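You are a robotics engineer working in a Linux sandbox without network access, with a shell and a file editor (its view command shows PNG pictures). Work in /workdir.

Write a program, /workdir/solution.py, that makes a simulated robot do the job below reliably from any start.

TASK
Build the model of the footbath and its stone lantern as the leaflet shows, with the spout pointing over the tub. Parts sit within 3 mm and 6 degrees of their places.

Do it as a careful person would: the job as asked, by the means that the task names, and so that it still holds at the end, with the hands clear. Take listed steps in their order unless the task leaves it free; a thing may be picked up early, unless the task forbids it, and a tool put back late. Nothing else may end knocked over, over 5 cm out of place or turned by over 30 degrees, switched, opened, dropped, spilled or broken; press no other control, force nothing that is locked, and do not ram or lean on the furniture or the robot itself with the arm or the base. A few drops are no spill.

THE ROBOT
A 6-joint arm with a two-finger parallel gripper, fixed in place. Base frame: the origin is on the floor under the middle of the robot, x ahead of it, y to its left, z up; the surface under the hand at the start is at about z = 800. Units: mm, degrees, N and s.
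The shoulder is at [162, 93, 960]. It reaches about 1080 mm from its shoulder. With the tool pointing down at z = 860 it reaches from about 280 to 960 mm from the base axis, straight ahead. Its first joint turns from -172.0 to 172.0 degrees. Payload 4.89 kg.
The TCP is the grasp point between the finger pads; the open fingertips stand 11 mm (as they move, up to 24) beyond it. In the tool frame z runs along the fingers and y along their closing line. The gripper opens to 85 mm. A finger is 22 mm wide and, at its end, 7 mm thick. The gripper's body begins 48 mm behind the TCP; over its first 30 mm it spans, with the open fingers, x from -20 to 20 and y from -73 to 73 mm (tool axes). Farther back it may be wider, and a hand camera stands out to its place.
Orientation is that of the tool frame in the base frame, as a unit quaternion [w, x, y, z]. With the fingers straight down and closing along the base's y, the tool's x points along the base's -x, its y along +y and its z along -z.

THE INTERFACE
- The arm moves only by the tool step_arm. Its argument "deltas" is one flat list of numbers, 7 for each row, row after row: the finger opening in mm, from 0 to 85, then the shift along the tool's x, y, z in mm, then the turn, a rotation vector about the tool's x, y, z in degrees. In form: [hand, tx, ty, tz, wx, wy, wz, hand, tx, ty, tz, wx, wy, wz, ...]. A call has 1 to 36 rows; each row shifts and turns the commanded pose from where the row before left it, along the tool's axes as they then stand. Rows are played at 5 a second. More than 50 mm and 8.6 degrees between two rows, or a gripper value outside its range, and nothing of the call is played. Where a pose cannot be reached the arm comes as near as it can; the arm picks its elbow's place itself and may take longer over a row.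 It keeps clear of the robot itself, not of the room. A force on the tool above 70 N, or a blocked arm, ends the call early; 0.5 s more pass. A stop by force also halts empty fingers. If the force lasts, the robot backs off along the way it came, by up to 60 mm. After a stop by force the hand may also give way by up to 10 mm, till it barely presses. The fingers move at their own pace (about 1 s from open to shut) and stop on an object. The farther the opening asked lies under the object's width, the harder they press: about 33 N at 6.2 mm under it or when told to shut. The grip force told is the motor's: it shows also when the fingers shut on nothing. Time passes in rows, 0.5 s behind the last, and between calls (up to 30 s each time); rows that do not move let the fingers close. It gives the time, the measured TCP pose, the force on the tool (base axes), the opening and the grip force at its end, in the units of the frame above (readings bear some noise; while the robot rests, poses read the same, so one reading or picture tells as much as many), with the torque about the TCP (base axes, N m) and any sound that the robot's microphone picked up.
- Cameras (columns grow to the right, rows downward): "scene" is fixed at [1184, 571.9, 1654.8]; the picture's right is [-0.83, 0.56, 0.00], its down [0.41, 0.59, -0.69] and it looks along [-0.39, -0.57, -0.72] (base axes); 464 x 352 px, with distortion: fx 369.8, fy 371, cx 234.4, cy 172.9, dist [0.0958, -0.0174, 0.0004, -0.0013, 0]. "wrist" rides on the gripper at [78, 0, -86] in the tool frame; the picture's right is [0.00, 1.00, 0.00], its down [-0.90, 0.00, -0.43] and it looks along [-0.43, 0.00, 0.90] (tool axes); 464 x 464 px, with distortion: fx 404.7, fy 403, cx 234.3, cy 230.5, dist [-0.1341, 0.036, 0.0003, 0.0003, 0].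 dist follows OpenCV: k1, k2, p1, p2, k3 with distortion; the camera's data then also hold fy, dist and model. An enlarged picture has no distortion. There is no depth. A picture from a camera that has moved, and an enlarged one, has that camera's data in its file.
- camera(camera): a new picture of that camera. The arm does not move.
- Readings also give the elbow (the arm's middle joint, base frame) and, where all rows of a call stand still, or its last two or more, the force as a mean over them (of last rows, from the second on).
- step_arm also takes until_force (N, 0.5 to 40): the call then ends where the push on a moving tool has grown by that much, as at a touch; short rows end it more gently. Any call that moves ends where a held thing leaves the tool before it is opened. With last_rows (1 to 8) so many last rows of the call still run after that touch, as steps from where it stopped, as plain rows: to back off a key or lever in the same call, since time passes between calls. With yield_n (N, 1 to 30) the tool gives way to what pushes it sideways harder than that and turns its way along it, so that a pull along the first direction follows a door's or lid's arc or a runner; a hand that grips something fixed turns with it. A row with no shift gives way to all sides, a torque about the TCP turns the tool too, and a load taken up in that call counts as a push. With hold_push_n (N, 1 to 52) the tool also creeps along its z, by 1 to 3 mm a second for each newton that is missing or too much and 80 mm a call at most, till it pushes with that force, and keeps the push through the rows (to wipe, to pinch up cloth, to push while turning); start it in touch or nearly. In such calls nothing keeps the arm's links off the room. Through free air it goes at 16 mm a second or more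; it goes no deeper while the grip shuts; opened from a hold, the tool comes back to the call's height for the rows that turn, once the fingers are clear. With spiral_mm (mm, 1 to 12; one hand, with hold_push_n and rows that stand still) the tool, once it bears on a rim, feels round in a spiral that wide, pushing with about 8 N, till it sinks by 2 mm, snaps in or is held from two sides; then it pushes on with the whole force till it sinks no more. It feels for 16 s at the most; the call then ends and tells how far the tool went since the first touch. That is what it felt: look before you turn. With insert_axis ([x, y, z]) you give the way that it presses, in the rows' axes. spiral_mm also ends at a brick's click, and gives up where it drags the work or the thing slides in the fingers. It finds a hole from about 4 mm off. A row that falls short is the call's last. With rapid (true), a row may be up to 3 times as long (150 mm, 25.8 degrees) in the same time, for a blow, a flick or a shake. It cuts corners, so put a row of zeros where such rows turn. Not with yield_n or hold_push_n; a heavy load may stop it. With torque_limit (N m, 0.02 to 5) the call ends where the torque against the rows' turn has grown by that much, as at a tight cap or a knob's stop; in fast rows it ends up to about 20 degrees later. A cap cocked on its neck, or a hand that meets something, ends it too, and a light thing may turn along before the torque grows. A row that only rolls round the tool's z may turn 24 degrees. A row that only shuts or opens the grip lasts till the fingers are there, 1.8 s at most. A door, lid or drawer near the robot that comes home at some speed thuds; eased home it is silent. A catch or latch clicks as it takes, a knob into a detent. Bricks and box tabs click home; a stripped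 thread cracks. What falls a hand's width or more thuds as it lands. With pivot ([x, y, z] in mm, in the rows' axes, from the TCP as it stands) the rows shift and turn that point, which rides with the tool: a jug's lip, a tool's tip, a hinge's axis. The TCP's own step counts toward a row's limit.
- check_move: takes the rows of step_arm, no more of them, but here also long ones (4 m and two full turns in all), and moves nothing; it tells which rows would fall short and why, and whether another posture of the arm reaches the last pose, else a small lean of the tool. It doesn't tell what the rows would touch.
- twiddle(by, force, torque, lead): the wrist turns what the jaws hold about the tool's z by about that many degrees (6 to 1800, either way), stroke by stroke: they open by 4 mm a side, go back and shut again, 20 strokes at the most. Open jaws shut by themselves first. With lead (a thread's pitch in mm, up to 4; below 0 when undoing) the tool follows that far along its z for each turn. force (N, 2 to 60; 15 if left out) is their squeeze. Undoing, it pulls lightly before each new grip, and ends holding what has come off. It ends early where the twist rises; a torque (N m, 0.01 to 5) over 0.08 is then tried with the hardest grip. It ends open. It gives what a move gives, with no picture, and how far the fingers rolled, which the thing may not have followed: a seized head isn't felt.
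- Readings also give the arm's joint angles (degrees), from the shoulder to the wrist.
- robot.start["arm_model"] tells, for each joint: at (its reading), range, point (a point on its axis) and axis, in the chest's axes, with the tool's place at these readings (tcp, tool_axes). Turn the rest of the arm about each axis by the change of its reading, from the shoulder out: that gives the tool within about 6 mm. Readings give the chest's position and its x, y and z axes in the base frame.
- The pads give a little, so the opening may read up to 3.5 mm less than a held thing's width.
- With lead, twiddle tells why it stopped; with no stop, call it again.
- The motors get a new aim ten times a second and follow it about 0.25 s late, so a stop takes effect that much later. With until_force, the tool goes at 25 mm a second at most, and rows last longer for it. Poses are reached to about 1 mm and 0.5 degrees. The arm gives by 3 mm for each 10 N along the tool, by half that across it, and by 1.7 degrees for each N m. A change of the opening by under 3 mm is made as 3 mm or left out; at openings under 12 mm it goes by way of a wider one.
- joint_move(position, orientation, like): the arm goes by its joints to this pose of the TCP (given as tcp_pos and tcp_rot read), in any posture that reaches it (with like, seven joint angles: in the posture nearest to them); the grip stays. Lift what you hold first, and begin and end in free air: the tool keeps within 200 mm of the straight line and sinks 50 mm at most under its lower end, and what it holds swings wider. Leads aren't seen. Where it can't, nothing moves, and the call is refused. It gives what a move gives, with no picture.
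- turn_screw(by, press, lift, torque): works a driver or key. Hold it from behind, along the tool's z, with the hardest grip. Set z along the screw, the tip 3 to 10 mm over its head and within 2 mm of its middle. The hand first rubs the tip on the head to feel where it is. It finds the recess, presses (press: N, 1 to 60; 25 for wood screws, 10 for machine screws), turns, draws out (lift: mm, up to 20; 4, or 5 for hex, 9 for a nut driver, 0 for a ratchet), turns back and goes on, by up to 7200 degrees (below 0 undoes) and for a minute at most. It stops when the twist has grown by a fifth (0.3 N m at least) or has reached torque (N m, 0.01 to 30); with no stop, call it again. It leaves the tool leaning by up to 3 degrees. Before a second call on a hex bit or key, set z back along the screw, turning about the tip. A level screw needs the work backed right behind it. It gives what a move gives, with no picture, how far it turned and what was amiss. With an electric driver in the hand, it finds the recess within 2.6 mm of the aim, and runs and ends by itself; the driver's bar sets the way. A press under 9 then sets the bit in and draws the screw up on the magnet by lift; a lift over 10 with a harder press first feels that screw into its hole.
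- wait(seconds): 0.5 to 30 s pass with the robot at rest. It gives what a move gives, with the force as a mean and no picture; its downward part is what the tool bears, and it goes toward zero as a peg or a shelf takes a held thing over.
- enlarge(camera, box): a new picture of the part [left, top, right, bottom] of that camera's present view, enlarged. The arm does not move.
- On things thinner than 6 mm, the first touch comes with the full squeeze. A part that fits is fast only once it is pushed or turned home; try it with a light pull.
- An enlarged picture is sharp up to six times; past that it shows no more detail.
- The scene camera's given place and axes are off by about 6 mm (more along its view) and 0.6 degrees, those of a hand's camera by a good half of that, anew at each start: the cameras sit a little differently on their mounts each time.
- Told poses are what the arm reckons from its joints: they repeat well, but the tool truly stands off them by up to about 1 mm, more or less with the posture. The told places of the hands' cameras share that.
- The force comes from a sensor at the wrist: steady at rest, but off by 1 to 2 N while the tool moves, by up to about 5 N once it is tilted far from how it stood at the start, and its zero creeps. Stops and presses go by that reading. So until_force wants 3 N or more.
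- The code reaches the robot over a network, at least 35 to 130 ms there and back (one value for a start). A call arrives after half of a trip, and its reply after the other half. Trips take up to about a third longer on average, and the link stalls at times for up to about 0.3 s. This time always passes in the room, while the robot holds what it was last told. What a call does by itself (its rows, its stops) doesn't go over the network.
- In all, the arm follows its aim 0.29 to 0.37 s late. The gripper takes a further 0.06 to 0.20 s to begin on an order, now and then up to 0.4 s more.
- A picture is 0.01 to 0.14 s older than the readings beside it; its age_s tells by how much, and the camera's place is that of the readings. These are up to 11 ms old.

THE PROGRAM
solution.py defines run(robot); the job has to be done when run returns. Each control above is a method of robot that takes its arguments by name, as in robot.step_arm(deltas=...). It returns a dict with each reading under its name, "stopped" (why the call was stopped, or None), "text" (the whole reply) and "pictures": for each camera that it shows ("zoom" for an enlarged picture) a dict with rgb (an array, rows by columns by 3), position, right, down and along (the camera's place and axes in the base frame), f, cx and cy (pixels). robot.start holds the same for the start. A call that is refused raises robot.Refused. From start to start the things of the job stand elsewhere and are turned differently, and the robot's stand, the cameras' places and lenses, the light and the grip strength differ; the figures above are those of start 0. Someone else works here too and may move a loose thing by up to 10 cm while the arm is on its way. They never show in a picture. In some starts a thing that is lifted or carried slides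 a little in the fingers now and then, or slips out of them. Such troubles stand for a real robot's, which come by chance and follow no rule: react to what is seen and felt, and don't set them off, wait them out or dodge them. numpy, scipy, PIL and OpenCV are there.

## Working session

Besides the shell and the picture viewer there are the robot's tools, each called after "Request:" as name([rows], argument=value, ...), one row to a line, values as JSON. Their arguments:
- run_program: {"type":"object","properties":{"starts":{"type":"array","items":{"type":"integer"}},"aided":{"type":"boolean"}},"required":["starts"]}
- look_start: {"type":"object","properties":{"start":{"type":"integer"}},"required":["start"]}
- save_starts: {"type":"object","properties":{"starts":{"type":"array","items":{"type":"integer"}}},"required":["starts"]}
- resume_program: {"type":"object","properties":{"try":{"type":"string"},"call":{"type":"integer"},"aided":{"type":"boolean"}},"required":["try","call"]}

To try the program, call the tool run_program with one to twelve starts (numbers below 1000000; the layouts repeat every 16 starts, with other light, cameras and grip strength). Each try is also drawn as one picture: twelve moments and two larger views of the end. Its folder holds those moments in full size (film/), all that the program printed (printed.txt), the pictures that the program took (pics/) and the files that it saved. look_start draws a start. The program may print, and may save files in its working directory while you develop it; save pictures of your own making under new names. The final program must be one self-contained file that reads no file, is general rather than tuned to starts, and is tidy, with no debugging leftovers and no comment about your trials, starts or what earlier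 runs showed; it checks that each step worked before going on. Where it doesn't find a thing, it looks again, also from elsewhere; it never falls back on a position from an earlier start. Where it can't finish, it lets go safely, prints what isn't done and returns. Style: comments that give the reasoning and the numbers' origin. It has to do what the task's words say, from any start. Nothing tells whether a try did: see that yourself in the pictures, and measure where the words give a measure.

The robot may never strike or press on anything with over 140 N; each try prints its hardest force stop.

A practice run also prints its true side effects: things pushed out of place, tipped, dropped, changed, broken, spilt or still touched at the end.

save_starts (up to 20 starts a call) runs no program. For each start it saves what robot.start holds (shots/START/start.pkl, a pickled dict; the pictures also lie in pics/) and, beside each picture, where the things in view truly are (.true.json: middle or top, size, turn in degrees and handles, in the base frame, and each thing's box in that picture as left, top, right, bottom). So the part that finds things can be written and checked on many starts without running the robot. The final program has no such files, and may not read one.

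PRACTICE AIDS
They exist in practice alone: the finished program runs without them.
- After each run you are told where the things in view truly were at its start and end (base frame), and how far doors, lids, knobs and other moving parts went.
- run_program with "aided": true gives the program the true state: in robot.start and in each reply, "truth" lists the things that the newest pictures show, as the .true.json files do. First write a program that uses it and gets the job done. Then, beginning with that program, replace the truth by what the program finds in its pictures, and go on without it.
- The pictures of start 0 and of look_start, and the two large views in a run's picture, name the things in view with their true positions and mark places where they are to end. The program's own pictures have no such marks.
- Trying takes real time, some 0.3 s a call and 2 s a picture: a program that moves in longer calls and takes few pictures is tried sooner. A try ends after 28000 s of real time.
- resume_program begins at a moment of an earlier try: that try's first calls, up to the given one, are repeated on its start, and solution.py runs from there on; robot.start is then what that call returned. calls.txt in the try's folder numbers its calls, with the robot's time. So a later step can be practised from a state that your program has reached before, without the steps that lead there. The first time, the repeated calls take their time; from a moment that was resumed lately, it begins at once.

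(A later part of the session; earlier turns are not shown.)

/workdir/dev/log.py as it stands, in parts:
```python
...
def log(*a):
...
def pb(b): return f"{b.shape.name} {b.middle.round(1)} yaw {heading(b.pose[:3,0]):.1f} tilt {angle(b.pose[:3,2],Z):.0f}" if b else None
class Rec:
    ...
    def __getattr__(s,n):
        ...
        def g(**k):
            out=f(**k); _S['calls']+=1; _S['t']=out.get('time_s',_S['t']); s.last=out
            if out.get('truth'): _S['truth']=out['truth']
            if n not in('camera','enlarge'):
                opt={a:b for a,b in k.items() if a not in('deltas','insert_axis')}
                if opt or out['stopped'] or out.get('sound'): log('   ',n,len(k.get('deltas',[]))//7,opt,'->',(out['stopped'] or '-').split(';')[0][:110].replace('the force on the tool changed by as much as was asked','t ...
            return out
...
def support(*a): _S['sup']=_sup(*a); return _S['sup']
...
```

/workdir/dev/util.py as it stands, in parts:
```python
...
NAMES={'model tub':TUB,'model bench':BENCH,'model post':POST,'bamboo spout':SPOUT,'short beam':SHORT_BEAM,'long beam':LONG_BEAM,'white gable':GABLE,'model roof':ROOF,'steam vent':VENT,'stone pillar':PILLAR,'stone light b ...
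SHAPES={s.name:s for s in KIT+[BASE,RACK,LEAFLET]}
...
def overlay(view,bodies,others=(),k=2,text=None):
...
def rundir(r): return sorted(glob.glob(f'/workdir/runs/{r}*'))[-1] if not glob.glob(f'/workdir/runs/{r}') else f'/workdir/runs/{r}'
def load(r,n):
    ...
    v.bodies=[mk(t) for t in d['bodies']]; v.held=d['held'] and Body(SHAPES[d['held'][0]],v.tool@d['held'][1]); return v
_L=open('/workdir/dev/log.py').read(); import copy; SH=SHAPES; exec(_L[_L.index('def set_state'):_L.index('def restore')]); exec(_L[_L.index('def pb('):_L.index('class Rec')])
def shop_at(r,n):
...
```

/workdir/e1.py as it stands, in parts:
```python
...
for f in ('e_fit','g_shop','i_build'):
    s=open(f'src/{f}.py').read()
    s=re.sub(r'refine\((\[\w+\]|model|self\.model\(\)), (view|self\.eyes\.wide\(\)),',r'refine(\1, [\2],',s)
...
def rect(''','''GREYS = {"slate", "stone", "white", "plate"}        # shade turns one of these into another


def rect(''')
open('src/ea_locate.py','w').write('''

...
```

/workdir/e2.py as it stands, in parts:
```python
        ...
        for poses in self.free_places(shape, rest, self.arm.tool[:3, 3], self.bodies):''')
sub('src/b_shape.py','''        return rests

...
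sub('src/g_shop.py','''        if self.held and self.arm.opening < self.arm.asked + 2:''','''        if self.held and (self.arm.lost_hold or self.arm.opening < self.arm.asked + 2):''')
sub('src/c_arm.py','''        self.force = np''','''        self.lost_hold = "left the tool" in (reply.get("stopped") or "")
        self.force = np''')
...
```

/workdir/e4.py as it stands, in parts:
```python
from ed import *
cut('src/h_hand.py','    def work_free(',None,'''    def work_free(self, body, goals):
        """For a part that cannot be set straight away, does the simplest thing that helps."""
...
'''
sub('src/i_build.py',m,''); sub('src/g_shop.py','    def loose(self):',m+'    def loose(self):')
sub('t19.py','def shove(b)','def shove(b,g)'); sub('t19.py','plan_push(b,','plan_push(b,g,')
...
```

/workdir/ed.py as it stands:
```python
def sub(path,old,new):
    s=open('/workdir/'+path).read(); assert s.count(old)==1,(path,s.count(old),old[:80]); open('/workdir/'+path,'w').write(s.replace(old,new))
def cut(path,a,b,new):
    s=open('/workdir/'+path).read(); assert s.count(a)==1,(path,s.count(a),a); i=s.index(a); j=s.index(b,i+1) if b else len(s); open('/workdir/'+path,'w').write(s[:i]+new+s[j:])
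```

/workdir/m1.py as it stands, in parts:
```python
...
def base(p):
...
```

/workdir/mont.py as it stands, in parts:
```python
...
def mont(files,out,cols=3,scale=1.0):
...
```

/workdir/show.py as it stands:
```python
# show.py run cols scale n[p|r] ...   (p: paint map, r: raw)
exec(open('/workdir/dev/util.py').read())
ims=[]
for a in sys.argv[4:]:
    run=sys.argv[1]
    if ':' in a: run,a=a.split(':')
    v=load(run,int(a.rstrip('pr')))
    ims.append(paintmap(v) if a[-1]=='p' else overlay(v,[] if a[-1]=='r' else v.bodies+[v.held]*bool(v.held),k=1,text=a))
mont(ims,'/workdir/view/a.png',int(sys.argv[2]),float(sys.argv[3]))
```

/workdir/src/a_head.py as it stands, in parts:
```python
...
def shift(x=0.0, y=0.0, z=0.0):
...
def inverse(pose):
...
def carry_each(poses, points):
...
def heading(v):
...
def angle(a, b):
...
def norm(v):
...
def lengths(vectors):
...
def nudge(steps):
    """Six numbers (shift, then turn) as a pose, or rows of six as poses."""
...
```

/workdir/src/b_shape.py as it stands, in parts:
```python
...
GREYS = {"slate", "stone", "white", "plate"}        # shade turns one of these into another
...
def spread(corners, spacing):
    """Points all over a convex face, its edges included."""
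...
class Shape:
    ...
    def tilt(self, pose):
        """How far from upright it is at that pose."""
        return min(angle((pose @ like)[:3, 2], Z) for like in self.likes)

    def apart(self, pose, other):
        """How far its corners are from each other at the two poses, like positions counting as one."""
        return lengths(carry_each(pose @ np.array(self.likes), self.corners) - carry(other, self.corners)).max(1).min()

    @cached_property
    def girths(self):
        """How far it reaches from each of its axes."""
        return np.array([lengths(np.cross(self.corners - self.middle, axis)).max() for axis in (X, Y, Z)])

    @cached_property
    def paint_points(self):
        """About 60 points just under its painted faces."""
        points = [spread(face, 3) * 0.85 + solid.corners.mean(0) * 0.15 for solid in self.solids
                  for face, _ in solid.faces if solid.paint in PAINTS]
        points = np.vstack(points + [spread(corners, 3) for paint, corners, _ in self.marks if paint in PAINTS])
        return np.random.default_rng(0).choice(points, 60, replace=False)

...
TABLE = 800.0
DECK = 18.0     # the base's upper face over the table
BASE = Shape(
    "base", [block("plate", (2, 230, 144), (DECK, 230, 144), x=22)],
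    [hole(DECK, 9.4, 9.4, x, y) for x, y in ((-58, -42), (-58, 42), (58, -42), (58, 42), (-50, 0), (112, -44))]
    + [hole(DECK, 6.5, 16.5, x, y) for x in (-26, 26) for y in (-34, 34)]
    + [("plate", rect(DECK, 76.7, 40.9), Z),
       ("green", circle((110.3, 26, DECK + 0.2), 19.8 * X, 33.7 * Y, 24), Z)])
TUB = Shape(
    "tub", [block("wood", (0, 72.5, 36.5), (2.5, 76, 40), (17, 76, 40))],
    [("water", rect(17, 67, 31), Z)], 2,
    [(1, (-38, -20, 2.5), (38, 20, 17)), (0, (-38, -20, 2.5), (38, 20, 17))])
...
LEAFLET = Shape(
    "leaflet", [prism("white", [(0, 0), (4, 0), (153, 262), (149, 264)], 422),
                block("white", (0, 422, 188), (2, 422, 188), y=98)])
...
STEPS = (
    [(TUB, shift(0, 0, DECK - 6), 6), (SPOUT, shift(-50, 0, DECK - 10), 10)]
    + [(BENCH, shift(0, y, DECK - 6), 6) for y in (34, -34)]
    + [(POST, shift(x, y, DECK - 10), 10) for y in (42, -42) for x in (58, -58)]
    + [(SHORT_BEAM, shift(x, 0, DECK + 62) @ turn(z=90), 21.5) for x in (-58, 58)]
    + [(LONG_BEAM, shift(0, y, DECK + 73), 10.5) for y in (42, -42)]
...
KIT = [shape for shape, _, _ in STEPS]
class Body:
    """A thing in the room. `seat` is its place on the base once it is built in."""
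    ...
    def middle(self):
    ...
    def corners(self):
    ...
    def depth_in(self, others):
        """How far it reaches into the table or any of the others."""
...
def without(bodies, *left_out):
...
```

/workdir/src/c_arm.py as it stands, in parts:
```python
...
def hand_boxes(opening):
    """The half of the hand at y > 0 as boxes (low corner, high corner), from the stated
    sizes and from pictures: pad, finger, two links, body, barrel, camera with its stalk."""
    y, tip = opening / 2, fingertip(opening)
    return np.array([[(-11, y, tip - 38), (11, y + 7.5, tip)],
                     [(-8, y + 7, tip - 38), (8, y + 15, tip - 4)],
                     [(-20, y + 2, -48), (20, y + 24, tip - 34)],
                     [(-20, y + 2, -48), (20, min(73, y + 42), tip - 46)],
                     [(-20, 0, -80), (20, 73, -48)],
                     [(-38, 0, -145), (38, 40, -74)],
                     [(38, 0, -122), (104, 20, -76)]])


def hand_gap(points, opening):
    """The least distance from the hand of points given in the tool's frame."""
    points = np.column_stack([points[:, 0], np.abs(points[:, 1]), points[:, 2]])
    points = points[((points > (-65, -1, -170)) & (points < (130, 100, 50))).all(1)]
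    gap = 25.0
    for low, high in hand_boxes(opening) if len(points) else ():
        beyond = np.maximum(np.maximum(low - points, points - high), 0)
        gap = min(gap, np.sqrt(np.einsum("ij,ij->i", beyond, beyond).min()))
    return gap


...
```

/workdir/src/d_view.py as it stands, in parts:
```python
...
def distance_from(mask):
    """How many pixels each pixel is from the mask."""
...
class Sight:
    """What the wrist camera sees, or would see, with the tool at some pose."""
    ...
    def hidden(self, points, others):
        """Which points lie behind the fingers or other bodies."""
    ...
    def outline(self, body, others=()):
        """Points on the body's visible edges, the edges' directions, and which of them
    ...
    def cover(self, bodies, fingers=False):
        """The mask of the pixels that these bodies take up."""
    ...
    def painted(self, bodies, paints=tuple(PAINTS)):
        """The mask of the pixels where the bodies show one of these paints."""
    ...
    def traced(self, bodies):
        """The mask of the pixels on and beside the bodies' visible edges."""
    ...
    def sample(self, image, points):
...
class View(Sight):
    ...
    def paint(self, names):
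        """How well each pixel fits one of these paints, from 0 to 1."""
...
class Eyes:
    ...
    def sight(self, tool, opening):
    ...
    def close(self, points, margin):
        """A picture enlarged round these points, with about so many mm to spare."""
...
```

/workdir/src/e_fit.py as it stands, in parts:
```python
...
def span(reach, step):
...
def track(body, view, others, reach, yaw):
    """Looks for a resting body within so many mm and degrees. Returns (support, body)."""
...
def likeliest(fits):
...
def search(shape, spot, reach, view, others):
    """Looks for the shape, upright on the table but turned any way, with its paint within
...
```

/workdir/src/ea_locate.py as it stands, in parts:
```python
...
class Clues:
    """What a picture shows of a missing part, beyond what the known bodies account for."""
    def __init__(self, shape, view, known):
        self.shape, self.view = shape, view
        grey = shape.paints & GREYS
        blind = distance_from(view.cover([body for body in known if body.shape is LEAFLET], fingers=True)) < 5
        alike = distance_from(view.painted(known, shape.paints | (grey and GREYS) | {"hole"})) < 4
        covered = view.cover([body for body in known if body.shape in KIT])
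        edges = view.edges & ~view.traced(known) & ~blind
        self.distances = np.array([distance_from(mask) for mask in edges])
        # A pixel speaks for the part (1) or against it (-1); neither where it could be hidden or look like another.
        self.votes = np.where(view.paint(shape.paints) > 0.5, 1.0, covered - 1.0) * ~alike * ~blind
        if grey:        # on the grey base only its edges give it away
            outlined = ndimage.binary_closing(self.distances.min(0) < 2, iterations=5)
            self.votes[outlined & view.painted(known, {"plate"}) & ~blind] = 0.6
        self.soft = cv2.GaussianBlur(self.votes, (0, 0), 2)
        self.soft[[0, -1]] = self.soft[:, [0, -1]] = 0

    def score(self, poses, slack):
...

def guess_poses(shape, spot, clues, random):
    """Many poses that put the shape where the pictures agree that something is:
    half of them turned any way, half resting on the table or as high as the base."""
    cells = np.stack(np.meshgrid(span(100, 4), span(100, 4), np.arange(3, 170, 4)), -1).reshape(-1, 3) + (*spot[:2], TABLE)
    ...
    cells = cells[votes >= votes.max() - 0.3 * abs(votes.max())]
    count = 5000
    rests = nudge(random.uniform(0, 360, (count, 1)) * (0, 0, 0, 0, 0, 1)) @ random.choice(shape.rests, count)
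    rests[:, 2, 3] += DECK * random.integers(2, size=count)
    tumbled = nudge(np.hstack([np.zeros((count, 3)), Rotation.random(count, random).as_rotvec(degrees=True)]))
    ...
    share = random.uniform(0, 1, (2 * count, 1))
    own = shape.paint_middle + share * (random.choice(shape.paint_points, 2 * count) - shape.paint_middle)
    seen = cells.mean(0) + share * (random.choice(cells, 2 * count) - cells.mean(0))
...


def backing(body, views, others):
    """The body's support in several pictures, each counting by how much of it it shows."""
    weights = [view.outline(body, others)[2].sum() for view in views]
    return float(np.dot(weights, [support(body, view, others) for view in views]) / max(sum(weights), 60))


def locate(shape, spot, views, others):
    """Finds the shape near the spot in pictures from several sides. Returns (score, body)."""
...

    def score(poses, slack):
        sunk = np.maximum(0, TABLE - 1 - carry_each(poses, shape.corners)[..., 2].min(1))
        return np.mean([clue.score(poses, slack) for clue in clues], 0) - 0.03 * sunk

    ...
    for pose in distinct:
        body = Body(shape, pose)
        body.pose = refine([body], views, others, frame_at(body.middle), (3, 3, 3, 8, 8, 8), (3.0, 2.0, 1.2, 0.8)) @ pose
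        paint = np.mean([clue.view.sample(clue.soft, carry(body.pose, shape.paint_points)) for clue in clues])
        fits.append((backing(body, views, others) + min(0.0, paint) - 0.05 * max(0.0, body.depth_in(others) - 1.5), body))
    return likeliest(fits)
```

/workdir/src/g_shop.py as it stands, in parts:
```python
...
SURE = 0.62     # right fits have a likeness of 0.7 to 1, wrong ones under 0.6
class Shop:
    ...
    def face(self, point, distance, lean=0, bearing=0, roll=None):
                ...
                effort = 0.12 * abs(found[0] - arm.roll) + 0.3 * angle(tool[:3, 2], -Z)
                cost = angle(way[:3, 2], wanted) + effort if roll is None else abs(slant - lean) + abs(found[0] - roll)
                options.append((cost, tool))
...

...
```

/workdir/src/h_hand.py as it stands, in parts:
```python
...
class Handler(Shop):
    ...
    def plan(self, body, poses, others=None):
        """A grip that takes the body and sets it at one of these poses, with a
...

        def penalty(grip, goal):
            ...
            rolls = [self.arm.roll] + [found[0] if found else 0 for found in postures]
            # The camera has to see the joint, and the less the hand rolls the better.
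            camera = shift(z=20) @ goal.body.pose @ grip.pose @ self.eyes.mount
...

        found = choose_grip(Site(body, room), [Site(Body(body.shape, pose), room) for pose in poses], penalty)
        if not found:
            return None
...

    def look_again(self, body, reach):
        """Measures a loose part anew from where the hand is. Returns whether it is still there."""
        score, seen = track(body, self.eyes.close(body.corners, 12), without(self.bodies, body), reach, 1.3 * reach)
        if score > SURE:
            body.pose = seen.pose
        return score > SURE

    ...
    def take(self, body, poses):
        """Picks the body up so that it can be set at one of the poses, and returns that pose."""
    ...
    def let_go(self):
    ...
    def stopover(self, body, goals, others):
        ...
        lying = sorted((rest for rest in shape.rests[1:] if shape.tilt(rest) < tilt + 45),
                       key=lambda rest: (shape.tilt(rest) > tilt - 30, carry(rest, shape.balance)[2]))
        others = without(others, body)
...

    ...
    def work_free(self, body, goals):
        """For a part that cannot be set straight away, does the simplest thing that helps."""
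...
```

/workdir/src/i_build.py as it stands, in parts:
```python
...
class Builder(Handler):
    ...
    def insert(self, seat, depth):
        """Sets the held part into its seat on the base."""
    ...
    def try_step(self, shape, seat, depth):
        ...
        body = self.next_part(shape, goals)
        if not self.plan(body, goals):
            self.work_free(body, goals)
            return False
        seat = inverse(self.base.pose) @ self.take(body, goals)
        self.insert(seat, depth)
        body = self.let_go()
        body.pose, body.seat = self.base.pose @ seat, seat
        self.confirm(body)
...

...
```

```bash
cd /workdir; for s in 1 14 12; do echo == $s; grep "LOCATE\|DEVDROP\|EVENT\|SITS\|stopover" runs/028_start$s/log.txt | grep -v "'dev'" | cut -c1-210 | head -24; done; echo; grep -v search runs/028_start5/log.txt | tail -5 | cut -c1-200; grep -A9 "c243 \|c244 " runs/028_start12/log.txt | tail -1 | cut -c1-100;  grep "track" runs/028_start12/log.txt | tail -3 | cut -c1-200
```

```text
== 1
[  70 c59 t95] DEVDROP tub [  13.12 -143.56  105.81]
[ 125 c108 t190] LOCATE tub [833.  -6. 802.] [54, 55, 56, 57] 0.41 tub [888.4 -61.  959.6] yaw 170.7 tilt 124 TRUE off [ -61.4   50.  -139.6] tilt 90 (mine 124) 1.9s
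[ 216 c200 t356] LOCATE tub [675.  10. 835.] [100, 101, 102, 103] -0.33 tub [665.7  -5.  929.2] yaw -161.2 tilt 121 TRUE off [ 161.3   -6.  -109.2] tilt 90 (mine 121) 2.0s
== 14
[  72 c65 t106] DEVDROP tub [-0.68 -0.45 95.24]
[  85 c78 t125] LOCATE tub [623. -64. 818.] [39, 40, 41, 42] 0.45 tub [625.3 -63.3 835.5] yaw -90.1 tilt 138 TRUE off [ -0.3   1.3 -15.5] tilt 0 (mine 138) 1.8s
[ 214 c198 t373] LOCATE tub [625. -41. 835.] [97, 98, 99, 100] 0.16 tub [622.3 -61.8 826.3] yaw 86.2 tilt 83 TRUE off [ 2.7 -0.2 -6.3] tilt 0 (mine 83) 1.9s
== 12
[  75 c67 t113] DEVDROP tub [-56.79 -39.57 129.54]
[  88 c80 t133] LOCATE tub [ 715. -121.  818.] [40, 41, 42, 43] 0.89 tub [ 715.  -119.7  826.5] yaw -100.2 tilt 0 TRUE off [ 0.  -0.3 -0.5] tilt 0 (mine 0) 1.8s
[ 127 c100 t182] SITS v49 tub True 0.90 TRUE off [-1.3 -2.6 -0.3] tilt 0 (mine 0)
[ 154 c120 t220] SITS v55 spout True 0.99 TRUE off [0.3 1.6 0.1] tilt 0 (mine 0)
[ 164 c128 t236] DEVDROP bench [  -6.05 -157.75  130.3 ]
[ 177 c141 t257] LOCATE bench [812. -62. 802.] [59, 60, 61, 62] 0.91 bench [812.8 -62.3 812.5] yaw 79.9 tilt 180 TRUE off [ 0.2 -0.7 -0.5] tilt 180 (mine 180) 2.3s
[ 197 c158 t287] SITS v68 bench True 0.99 TRUE off [0.2 0.2 0.6] tilt 0 (mine 0)
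[ 204 c158 t287] stopover bench [812.8 -62.3 812.5] yaw 79.9 tilt 180 -> False 6.9s
[ 213 c162 t309] EVENT shove True bench [812.8 -62.3 812.5] yaw 79.9 tilt 180
[ 227 c173 t328] LOCATE bench [784. -60. 802.] [70, 71, 72, 73] 0.92 bench [783.  -59.7 812.8] yaw 85.3 tilt 180  2.1s
[ 228 c173 t328] stopover bench [783.  -59.7 812.8] yaw 85.3 tilt 180 -> bench [794.9 -43.5 835. ] yaw -90.0 tilt 90 1.5s
[ 238 c181 t351] EVENT park bench [794.9 -43.5 835. ] yaw -90.0 tilt 90
[ 280 c208 t407] SITS v83 bench False 0.92 TRUE off [-2.  -0.6  0.6] tilt 0 (mine 0)
[ 288 c217 t422] SITS v87 bench True 0.99 TRUE off [0.7 0.1 0.5] tilt 0 (mine 0)
[ 309 c234 t450] SITS v93 post True 1.00 TRUE off [0.2 0.2 0.3] tilt 0 (mine 0)
[ 319 c242 t466] DEVDROP post [-167.85   -3.21  128.78]
[ 332 c255 t489] LOCATE post [ 650. -285.  802.] [97, 98, 99, 100] 0.91 post [ 651.4 -286.1  807. ] yaw -39.2 tilt 90 TRUE off [ 0.6  0.1 -0. ] tilt 90 (mine 90) 1.9s
[ 339 c261 t502] EVENT Trouble('it was moved as the hand came')
[ 351 c273 t524] LOCATE post [ 650. -285.  802.] [104, 105, 106, 107] 0.92 post [ 651.4 -286.   807. ] yaw 140.8 tilt 90 TRUE off [ 0.6 -0.  -0. ] tilt 90 (mine 90) 2.0s
[ 358 c279 t538] EVENT Trouble('it was moved as the hand came')
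[ 371 c291 t560] LOCATE post [ 650. -284.  802.] [111, 112, 113, 114] 0.92 post [ 651.5 -286.1  807. ] yaw -41.3 tilt 90 TRUE off [0.5 0.1 0. ] tilt 90 (mine 90) 1.9s
[ 377 c297 t574] EVENT Trouble('it was moved as the hand came')
[ 390 c309 t596] LOCATE post [ 650. -285.  802.] [118, 119, 120, 121] 0.90 post [ 651.4 -286.   806.8] yaw -39.2 tilt 90 TRUE off [0.6 0.  0.2] tilt 90 (mine 90) 1.9s
[ 397 c315 t609] EVENT Trouble('it was moved as the hand came')

[  25 c24 t45] face [ 464. -517.  820.] 430 True roll 122.2 1.0s next v12 missing 20
[  30 c31 t50] face [ 624. -357.  820.] 430 True roll 120.9 1.1s next v18 missing 15
[  40 c36 t57] face [ 864. -397.  820.] 430 True roll 110.8 1.2s next v22 missing 6
[  43 c39 t63] face [ 304. -837.  820.] 430 True roll 124.7 1.9s next v24 missing 5
[  48 c44 t67] END 0
[ 333 c255 t489] plan post [ 651.4 -286.1  807. ] yaw -39.2 tilt 90 w 14.0 at [ 0.   20.01 61.01] le
[ 576 c475 t926]   track v186 0.99 post [ 651.6 -286.2  807.1] yaw -39.0 tilt 90 moved [ 0.72  1.17 -0.03] TRUE off [ 0.4  0.2 -0.1] tilt 90 (mine 90)
[ 577 c477 t928]   track v187 1.00 post [ 651.5 -286.7  807. ] yaw -38.8 tilt 90 moved [-0.1  -0.47 -0.05] TRUE off [ 0.5  0.7 -0. ] tilt 90 (mine 90)
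[ 580 c480 t933]   track v188 0.00 post [ 649.5 -288.7  807. ] yaw -42.2 tilt 90 moved [-2. -2.  0.] TRUE off [ 2.5  2.7 -0. ] tilt 90 (mine 90)
```

```bash
cd /workdir && export OMP_NUM_THREADS=1 OPENBLAS_NUM_THREADS=1; python3 show.py 028_start1 4 0.75 54r 55r 56r 57r 028_start12:187 028_start12:188 028_start5:24 028_start14:40r; tail -4 runs/028_start5/calls.txt; ls runs/028_start5/v | sort -n | tail -1
```

```text
41 63.0 s enlarge
42 63.5 s enlarge
43 63.9 s enlarge
44 67.1 s step_arm
27.pkl
```

View /workdir/view/a.png

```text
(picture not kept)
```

```bash
cd /workdir && export OMP_NUM_THREADS=1 OPENBLAS_NUM_THREADS=1; cat > e5.py <<'E'
from ed import *
cut('src/ea_locate.py','        grey = shape.paints & GREYS','        self.soft = cv2','''        blind = distance_from(view.cover([body for body in known if body.shape is LEAFLET], fingers=True)) < 5
        self.open = ~blind & ~view.cover([body for body in known if body.shape in KIT])
        edges = view.edges & ~view.traced(known) & ~blind
        self.distances = np.array([distance_from(mask) for mask in edges])
        # A pixel speaks for the part (1) or against it (-1); neither where it could be hidden or look like another.
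        alike = shape.paints | (GREYS if shape.paints & GREYS else set())
        self.votes = np.where(view.paint(shape.paints) > 0.5, 1.0, -1.0 * self.open)
        self.votes[blind | (distance_from(view.painted(known, alike | {"hole"})) < 4)] = 0
        # Grey on the grey base, and bare wood anywhere, is given away by its edges alone.
        masked = (view.painted(known, alike & {"plate"}) | ("wood" in alike)) & self.open & (self.votes < 1)
        outlined = ndimage.binary_closing(self.distances.min(0) < 2, iterations=7)
        self.votes[masked] = 0.6 * outlined[masked]
''')
sub('src/ea_locate.py','''

def guess_poses''','''
    def agreement(self, body):
        """For each pixel that the body would take up, whether it is painted or bare as it should be."""
        inside = ndimage.binary_erosion(self.view.cover([body]), iterations=2) & self.open
        return (self.view.painted([body]) == (self.view.paint(body.shape.paints) > 0.3))[inside]


def guess_poses''')
cut('src/ea_locate.py','        paint = np.mean([clue.view','    return likeliest(fits)','''        agreement = np.concatenate([clue.agreement(body) for clue in clues] + [[0]]).mean()
        sunk = max(0.0, body.depth_in([]) - 1.5, body.depth_in(others) - 11)     # it may have dropped into a joint
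        fits.append((backing(body, views, others) * min(1.0, 0.25 + agreement) - 0.05 * sunk, body))
''')
sub('src/ea_locate.py','max(sum(weights), 60)','max(sum(weights), 20 * len(views), 1)')
sub('src/ea_locate.py','DECK * random.integers(2, size=count)','random.choice((0, 0, DECK, DECK - 8), count)')
sub('src/ea_locate.py','resting on the table or as high as the base','resting on the table, on the base or in its holes')
cut('src/b_shape.py','''        """About 60 points just under''','''
    @cached_property
    def balance''','''        """Some points just under its faces."""
        points = [0.85 * spread(face, 3) + 0.15 * solid.corners.mean(0) for solid in self.solids for face, _ in solid.faces]
        return np.random.default_rng(0).choice(np.vstack(points), 60, replace=False)
''')
for f in ('b_shape','ea_locate'):
    s=open(f'src/{f}.py').read().replace('paint_points','filling'); open(f'src/{f}.py','w').write(s)
s=open('src/ea_locate.py').read().replace('shape.paint_middle','shape.balance'); open('src/ea_locate.py','w').write(s)
# camera must see source and goal
cut('src/h_hand.py','            # The camera has to see the joint','\n        found = choose_grip','''            # The camera should see the part and its joint, and the less the hand rolls the better.
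            blind = 0
            for end in (body, goal.body):
                camera = shift(z=20) @ end.pose @ grip.pose @ self.eyes.mount
                blind += Sight(camera, camera, 1, (0, 0), (0, 0), []).hidden(end.middle[None] + 15 * Z, others)[0]
            return 3 * blind + 0.002 * np.abs(np.diff(rolls)).sum()
''')
sub('src/c_arm.py','[(38, 0, -122), (104, 20, -76)]','[(38, 0, -128), (110, 26, -70)]')
sub('src/c_arm.py','barrel, camera with its stalk."""','barrel, and the camera\n    with its stalk and 6 mm to spare."""')
sub('src/c_arm.py','(130, 100, 50)','(135, 100, 50)')
cut('src/h_hand.py','''        """Measures a loose part anew''','        if score > SURE:\n            body.pose = seen','''        """Measures a loose part anew from where the hand is. Returns False if it is seen to be gone."""
        others = without(self.bodies, body)
        if self.eyes.sight(self.arm.tool, self.arm.opening).outline(body, others)[2].sum() < 12:
            return True
        score, seen = track(body, self.eyes.close(body.corners, 12), others, reach, 1.3 * reach)
''')
sub('src/i_build.py','''        if not self.plan(body, goals):
            self.work_free(body, goals)
            return False
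        seat = inverse(self.base.pose) @ self.take(body, goals)
        self.insert(seat, depth)
        body = self.let_go()
''','''        if shape.apart(body.pose, goals[0]) > 2:        # else it has dropped right into its joint
            if not self.plan(body, goals):
                self.work_free(body, goals)
                return False
            seat = inverse(self.base.pose) @ self.take(body, goals)
            self.insert(seat, depth)
            body = self.let_go()
''')
sub('dev/log.py',"if opt or out['stopped'] or out.get('sound'):","if 'out of reach' in out['text']: log('SHORT',[l for l in out['text'].split('\\n') if 'out of reach' in l or 'joint angles' in l or 'tcp_' in l])\n                if opt or out['stopped'] or out.get('sound'):")
E
python3 e5.py && python3 build.py log drop; cat > t23.py <<'E'
# replay LOCATE calls: t23.py [-p] run...
exec(open('dev/util.py').read()); import re
ims=[]; A=sys.argv[1:]
for run in A:
    only=run.split(':')[1:]; run=run.split(':')[0]; seen=set()
    for l in open(f'{rundir(run)}/log.txt'):
        m=re.search(r'LOCATE ([a-z ]+) \[(.*?)\] \[(.*?)\] (\S+)',l)
        if not m: continue
        shape=SHAPES[m[1]]; spot=np.array(m[2].split(),float); ns=eval('['+m[3]+']')
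        if only and str(ns[0]) not in only: continue
        key=(m[1],*(spot[:2]/10).round())
        if key in seen: continue
        seen.add(key); V=[load(run,n) for n in ns]; t=time.time(); sc,b=locate(shape,spot,V,V[-1].bodies)
        c=[x for v in V for x in v.truth or [] if NAMES.get(x['name']) is shape]; x=c and min(c,key=lambda x:norm(x['centre']-b.middle))
        print(run,ns[0],m[4],'-> %.2f'%sc,pb(b),x and ((x['centre']-b.middle).round(1),x['tilt']),'%.1fs'%(time.time()-t))
        if only:
            for v in V: ims.append(overlay(v,[b],v.bodies,k=1,text=str(v.n)))
            for v in V: ims.append(np.uint8(np.dstack([127+127*Clues(shape,v,v.bodies).votes]*3)))
if ims: mont(ims,'view/a.png',4,.6)
E
python3 t23.py 028_start1 028_start14 028_start12
```

```text
built 2166 lines
028_start1 54 0.41 -> 0.81 tub [826.9 -10.3 820.7] yaw 39.5 tilt 90 (array([ 0.1, -0.7, -0.7]), 90) 1.9s
028_start1 100 -0.33 -> 0.31 tub [674.6 -12.4 809.9] yaw 90.4 tilt 2 (array([152.4,   1.4,  10.1]), 90) 1.8s
028_start14 39 0.45 -> 0.39 tub [621.3 -59.8 822.6] yaw -90.0 tilt 155 (array([ 3.7, -2.2, -2.6]), 0) 1.8s
028_start14 97 0.16 -> 0.36 tub [623.7 -59.2 820.5] yaw -90.1 tilt 115 (array([ 1.3, -2.8, -0.5]), 0) 1.8s
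028_start12 40 0.89 -> 0.89 tub [ 715.  -119.7  826.5] yaw 79.8 tilt 0 (array([ 0. , -0.3, -0.5]), 0) 1.8s
028_start12 59 0.91 -> 0.91 bench [812.8 -62.3 812.5] yaw -100.1 tilt 180 (array([ 0.2, -0.7, -0.5]), 180) 2.0s
028_start12 70 0.92 -> 0.91 bench [783.  -59.7 812.8] yaw 85.3 tilt 180 [] 2.1s
028_start12 97 0.91 -> 0.91 post [ 651.4 -286.1  807. ] yaw -39.2 tilt 90 (array([ 0.6,  0.1, -0. ]), 90) 1.9s
```

```bash
cd /workdir && export OMP_NUM_THREADS=1 OPENBLAS_NUM_THREADS=1; python3 t23.py 028_start14:39; cat > t24.py <<'E'
exec(open('dev/util.py').read())
V=[load('028_start14',n) for n in (39,40,41,42)]; B=V[-1].bodies; base=[b for b in B if b.shape is BASE][0]
b=Body(TUB,base.pose@STEPS[0][1]); C=[Clues(TUB,v,B) for v in V]
print([round(support(b,v,B),2) for v in V],[c.agreement(b).mean().round(2) for c in C],[c.score(b.pose[None],1).round(2) for c in C],b.depth_in(B),b.depth_in([]))
s,f=locate(TUB,b.middle,V,B); print([c.score(f.pose[None],1).round(2) for c in C])
E
python3 t24.py
```

```text
028_start14 39 0.45 -> 0.39 tub [621.3 -59.8 822.6] yaw -90.0 tilt 155 (array([ 3.7, -2.2, -2.6]), 0) 1.9s
[0.96, 0.96, 0.91, 0.84] [np.float64(0.91), np.float64(0.91), np.float64(0.91), np.float64(0.91)] [array([1.15]), array([1.18]), array([1.24]), array([1.16])] 6.0 -12.35334946211583
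[array([1.13]), array([1.11]), array([1.23]), array([1.27])]
```

View /workdir/view/a.png

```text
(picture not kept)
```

```bash
cd /workdir && export OMP_NUM_THREADS=1 OPENBLAS_NUM_THREADS=1; cat > e6.py <<'E'
from ed import *
sub('src/ea_locate.py','''        edges = view.edges & ~view.traced(known) & ~blind
        self.distances = np.array([distance_from(mask) for mask in edges])
''','''        strange = np.array([distance_from(mask) for mask in view.edges & ~view.traced(known) & ~blind])
        self.distances = np.minimum(strange, view.edge_distances + 1.5)     # known edges count for less
''')
sub('src/ea_locate.py','binary_closing(self.distances.min(0) < 2','binary_closing(strange.min(0) < 2')
cut('src/ea_locate.py','def guess_poses(','def backing(','''def guess_poses(shape, spot, clues, random, count=5000):
    """Two sets of poses that put the shape where the pictures agree that something is:
    turned any way, and resting on the table, on the base or in its holes."""
    cells = np.stack(np.meshgrid(span(100, 4), span(100, 4), np.arange(3, 170, 4)), -1).reshape(-1, 3) + (*spot[:2], TABLE)
    votes = sum(clue.view.sample(clue.soft, cells) for clue in clues) - lengths((cells - spot)[:, :2]) / 150
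    cells = cells[votes >= votes.max() - 0.3 * abs(votes.max())]
    tumbled = nudge(np.hstack([np.zeros((count, 3)), Rotation.random(count, random).as_rotvec(degrees=True)]))
    resting = nudge(random.uniform(0, 360, (count, 1)) * (0, 0, 0, 0, 0, 1)) @ random.choice(shape.rests, count)
    resting[:, 2, 3] += random.choice((0, 0, DECK, DECK - 8), count)
    for poses, free in ((tumbled, 3), (resting, 2)):
        # Where it shows whole its middle is the cells' middle; else any of its points may be in any cell.
        share = random.uniform(0, 1, (count, 1))
        own = shape.balance + share * (random.choice(shape.filling, count) - shape.balance)
        seen = cells.mean(0) + share * (random.choice(cells, count) - cells.mean(0))
        poses[:, :free, 3] = (seen - np.einsum("pij,pj->pi", poses[:, :3, :3], own))[:, :free]
    return tumbled, resting


def climb(shape, poses, may_tilt, clues, random):
    """Betters the best of the guesses by random steps, first of 4 mm and
    at last of 0.7. Returns the five best that are unlike each other."""
    def score(batch, slack):
        sunk = np.maximum(0, TABLE - 1 - carry_each(batch, shape.corners)[..., 2].min(1))
        return np.mean([clue.score(batch, slack) for clue in clues], 0) - 0.03 * sunk

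    scores = np.concatenate([score(batch, 3.0) for batch in np.split(poses, 5)])
    poses, centre = poses[np.argsort(-scores)[:120]], shift(*shape.middle)
    for size in np.geomspace(4, 0.7, 6):
        scores = score(poses, size)
        for _ in range(12):
            shifts, turns = random.normal(0, size, (2, len(poses), 3)) * (random.uniform(size=(2, len(poses), 3)) < 0.4)
            turns = turns / shape.girths if may_tilt else turns[:, :1] * poses[:, 2, :3] / shape.radius
            tried = poses @ centre @ nudge(np.hstack([shifts, np.degrees(turns)])) @ inverse(centre)
            new = score(tried, size)
            poses[new > scores], scores = tried[new > scores], np.maximum(scores, new)
    best = []
    for pose in poses[np.argsort(-scores)]:
        if len(best) < 5 and all(shape.apart(pose, other) > 10 for other in best):
            best.append(pose)
    return best


''')
cut('src/ea_locate.py','''
    def score(poses, slack):
        sunk''','        body = Body(shape, pose)','''    tumbled, resting = guess_poses(shape, spot, clues, random)
    fits = []
    for pose in climb(shape, tumbled, True, clues, random) + climb(shape, resting, False, clues, random):
''')
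sub('src/g_shop.py','angle(way[:3, 2], wanted) + effort if','(1 + lean / 20) * angle(way[:3, 2], wanted) + effort if')
E
python3 e6.py && python3 build.py log drop;python3 t23.py 028_start1 028_start14 028_start12; python3 - <<'E'
exec(open('/workdir/dev/util.py').read())
for r,ns,p in (('028_start14',(39,40,41,42),(623,-64,818)),('028_start1',(54,55,56,57),(833,-6,802))):
    print([(round(angle(load(r,n).eye-p,Z)),round(heading(load(r,n).eye-p))) for n in ns])
E
```

```text
built 2169 lines
028_start1 54 0.41 -> 0.81 tub [826.9 -10.3 820.7] yaw 39.5 tilt 90 (array([ 0.1, -0.7, -0.7]), 90) 2.3s
028_start1 100 -0.33 -> 0.37 tub [675.8 -11.1 818.8] yaw -90.1 tilt 81 (array([151.2,   0.1,   1.2]), 90) 2.2s
028_start14 39 0.45 -> 0.92 tub [624.8 -63.2 821. ] yaw 89.9 tilt 0 (array([ 0.2,  1.2, -1. ]), 0) 2.3s
028_start14 97 0.16 -> 0.90 tub [624.9 -63.1 821.1] yaw 89.9 tilt 0 (array([ 0.1,  1.1, -1.1]), 0) 2.4s
028_start12 40 0.89 -> 0.89 tub [ 715.  -119.7  826.5] yaw 79.8 tilt 0 (array([ 0. , -0.3, -0.5]), 0) 2.4s
028_start12 59 0.91 -> 0.91 bench [812.8 -62.3 812.5] yaw -100.1 tilt 180 (array([ 0.2, -0.7, -0.5]), 180) 2.7s
028_start12 70 0.92 -> 0.92 bench [783.  -59.7 812.9] yaw 85.3 tilt 180 [] 2.7s
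028_start12 97 0.91 -> 0.90 post [ 651.4 -286.1  807. ] yaw -39.2 tilt 90 (array([ 0.6,  0.1, -0. ]), 90) 2.5s
[(30, 45), (30, 135), (30, -135), (30, -45)]
[(30, 44), (30, 135), (30, -135), (30, -45)]
```

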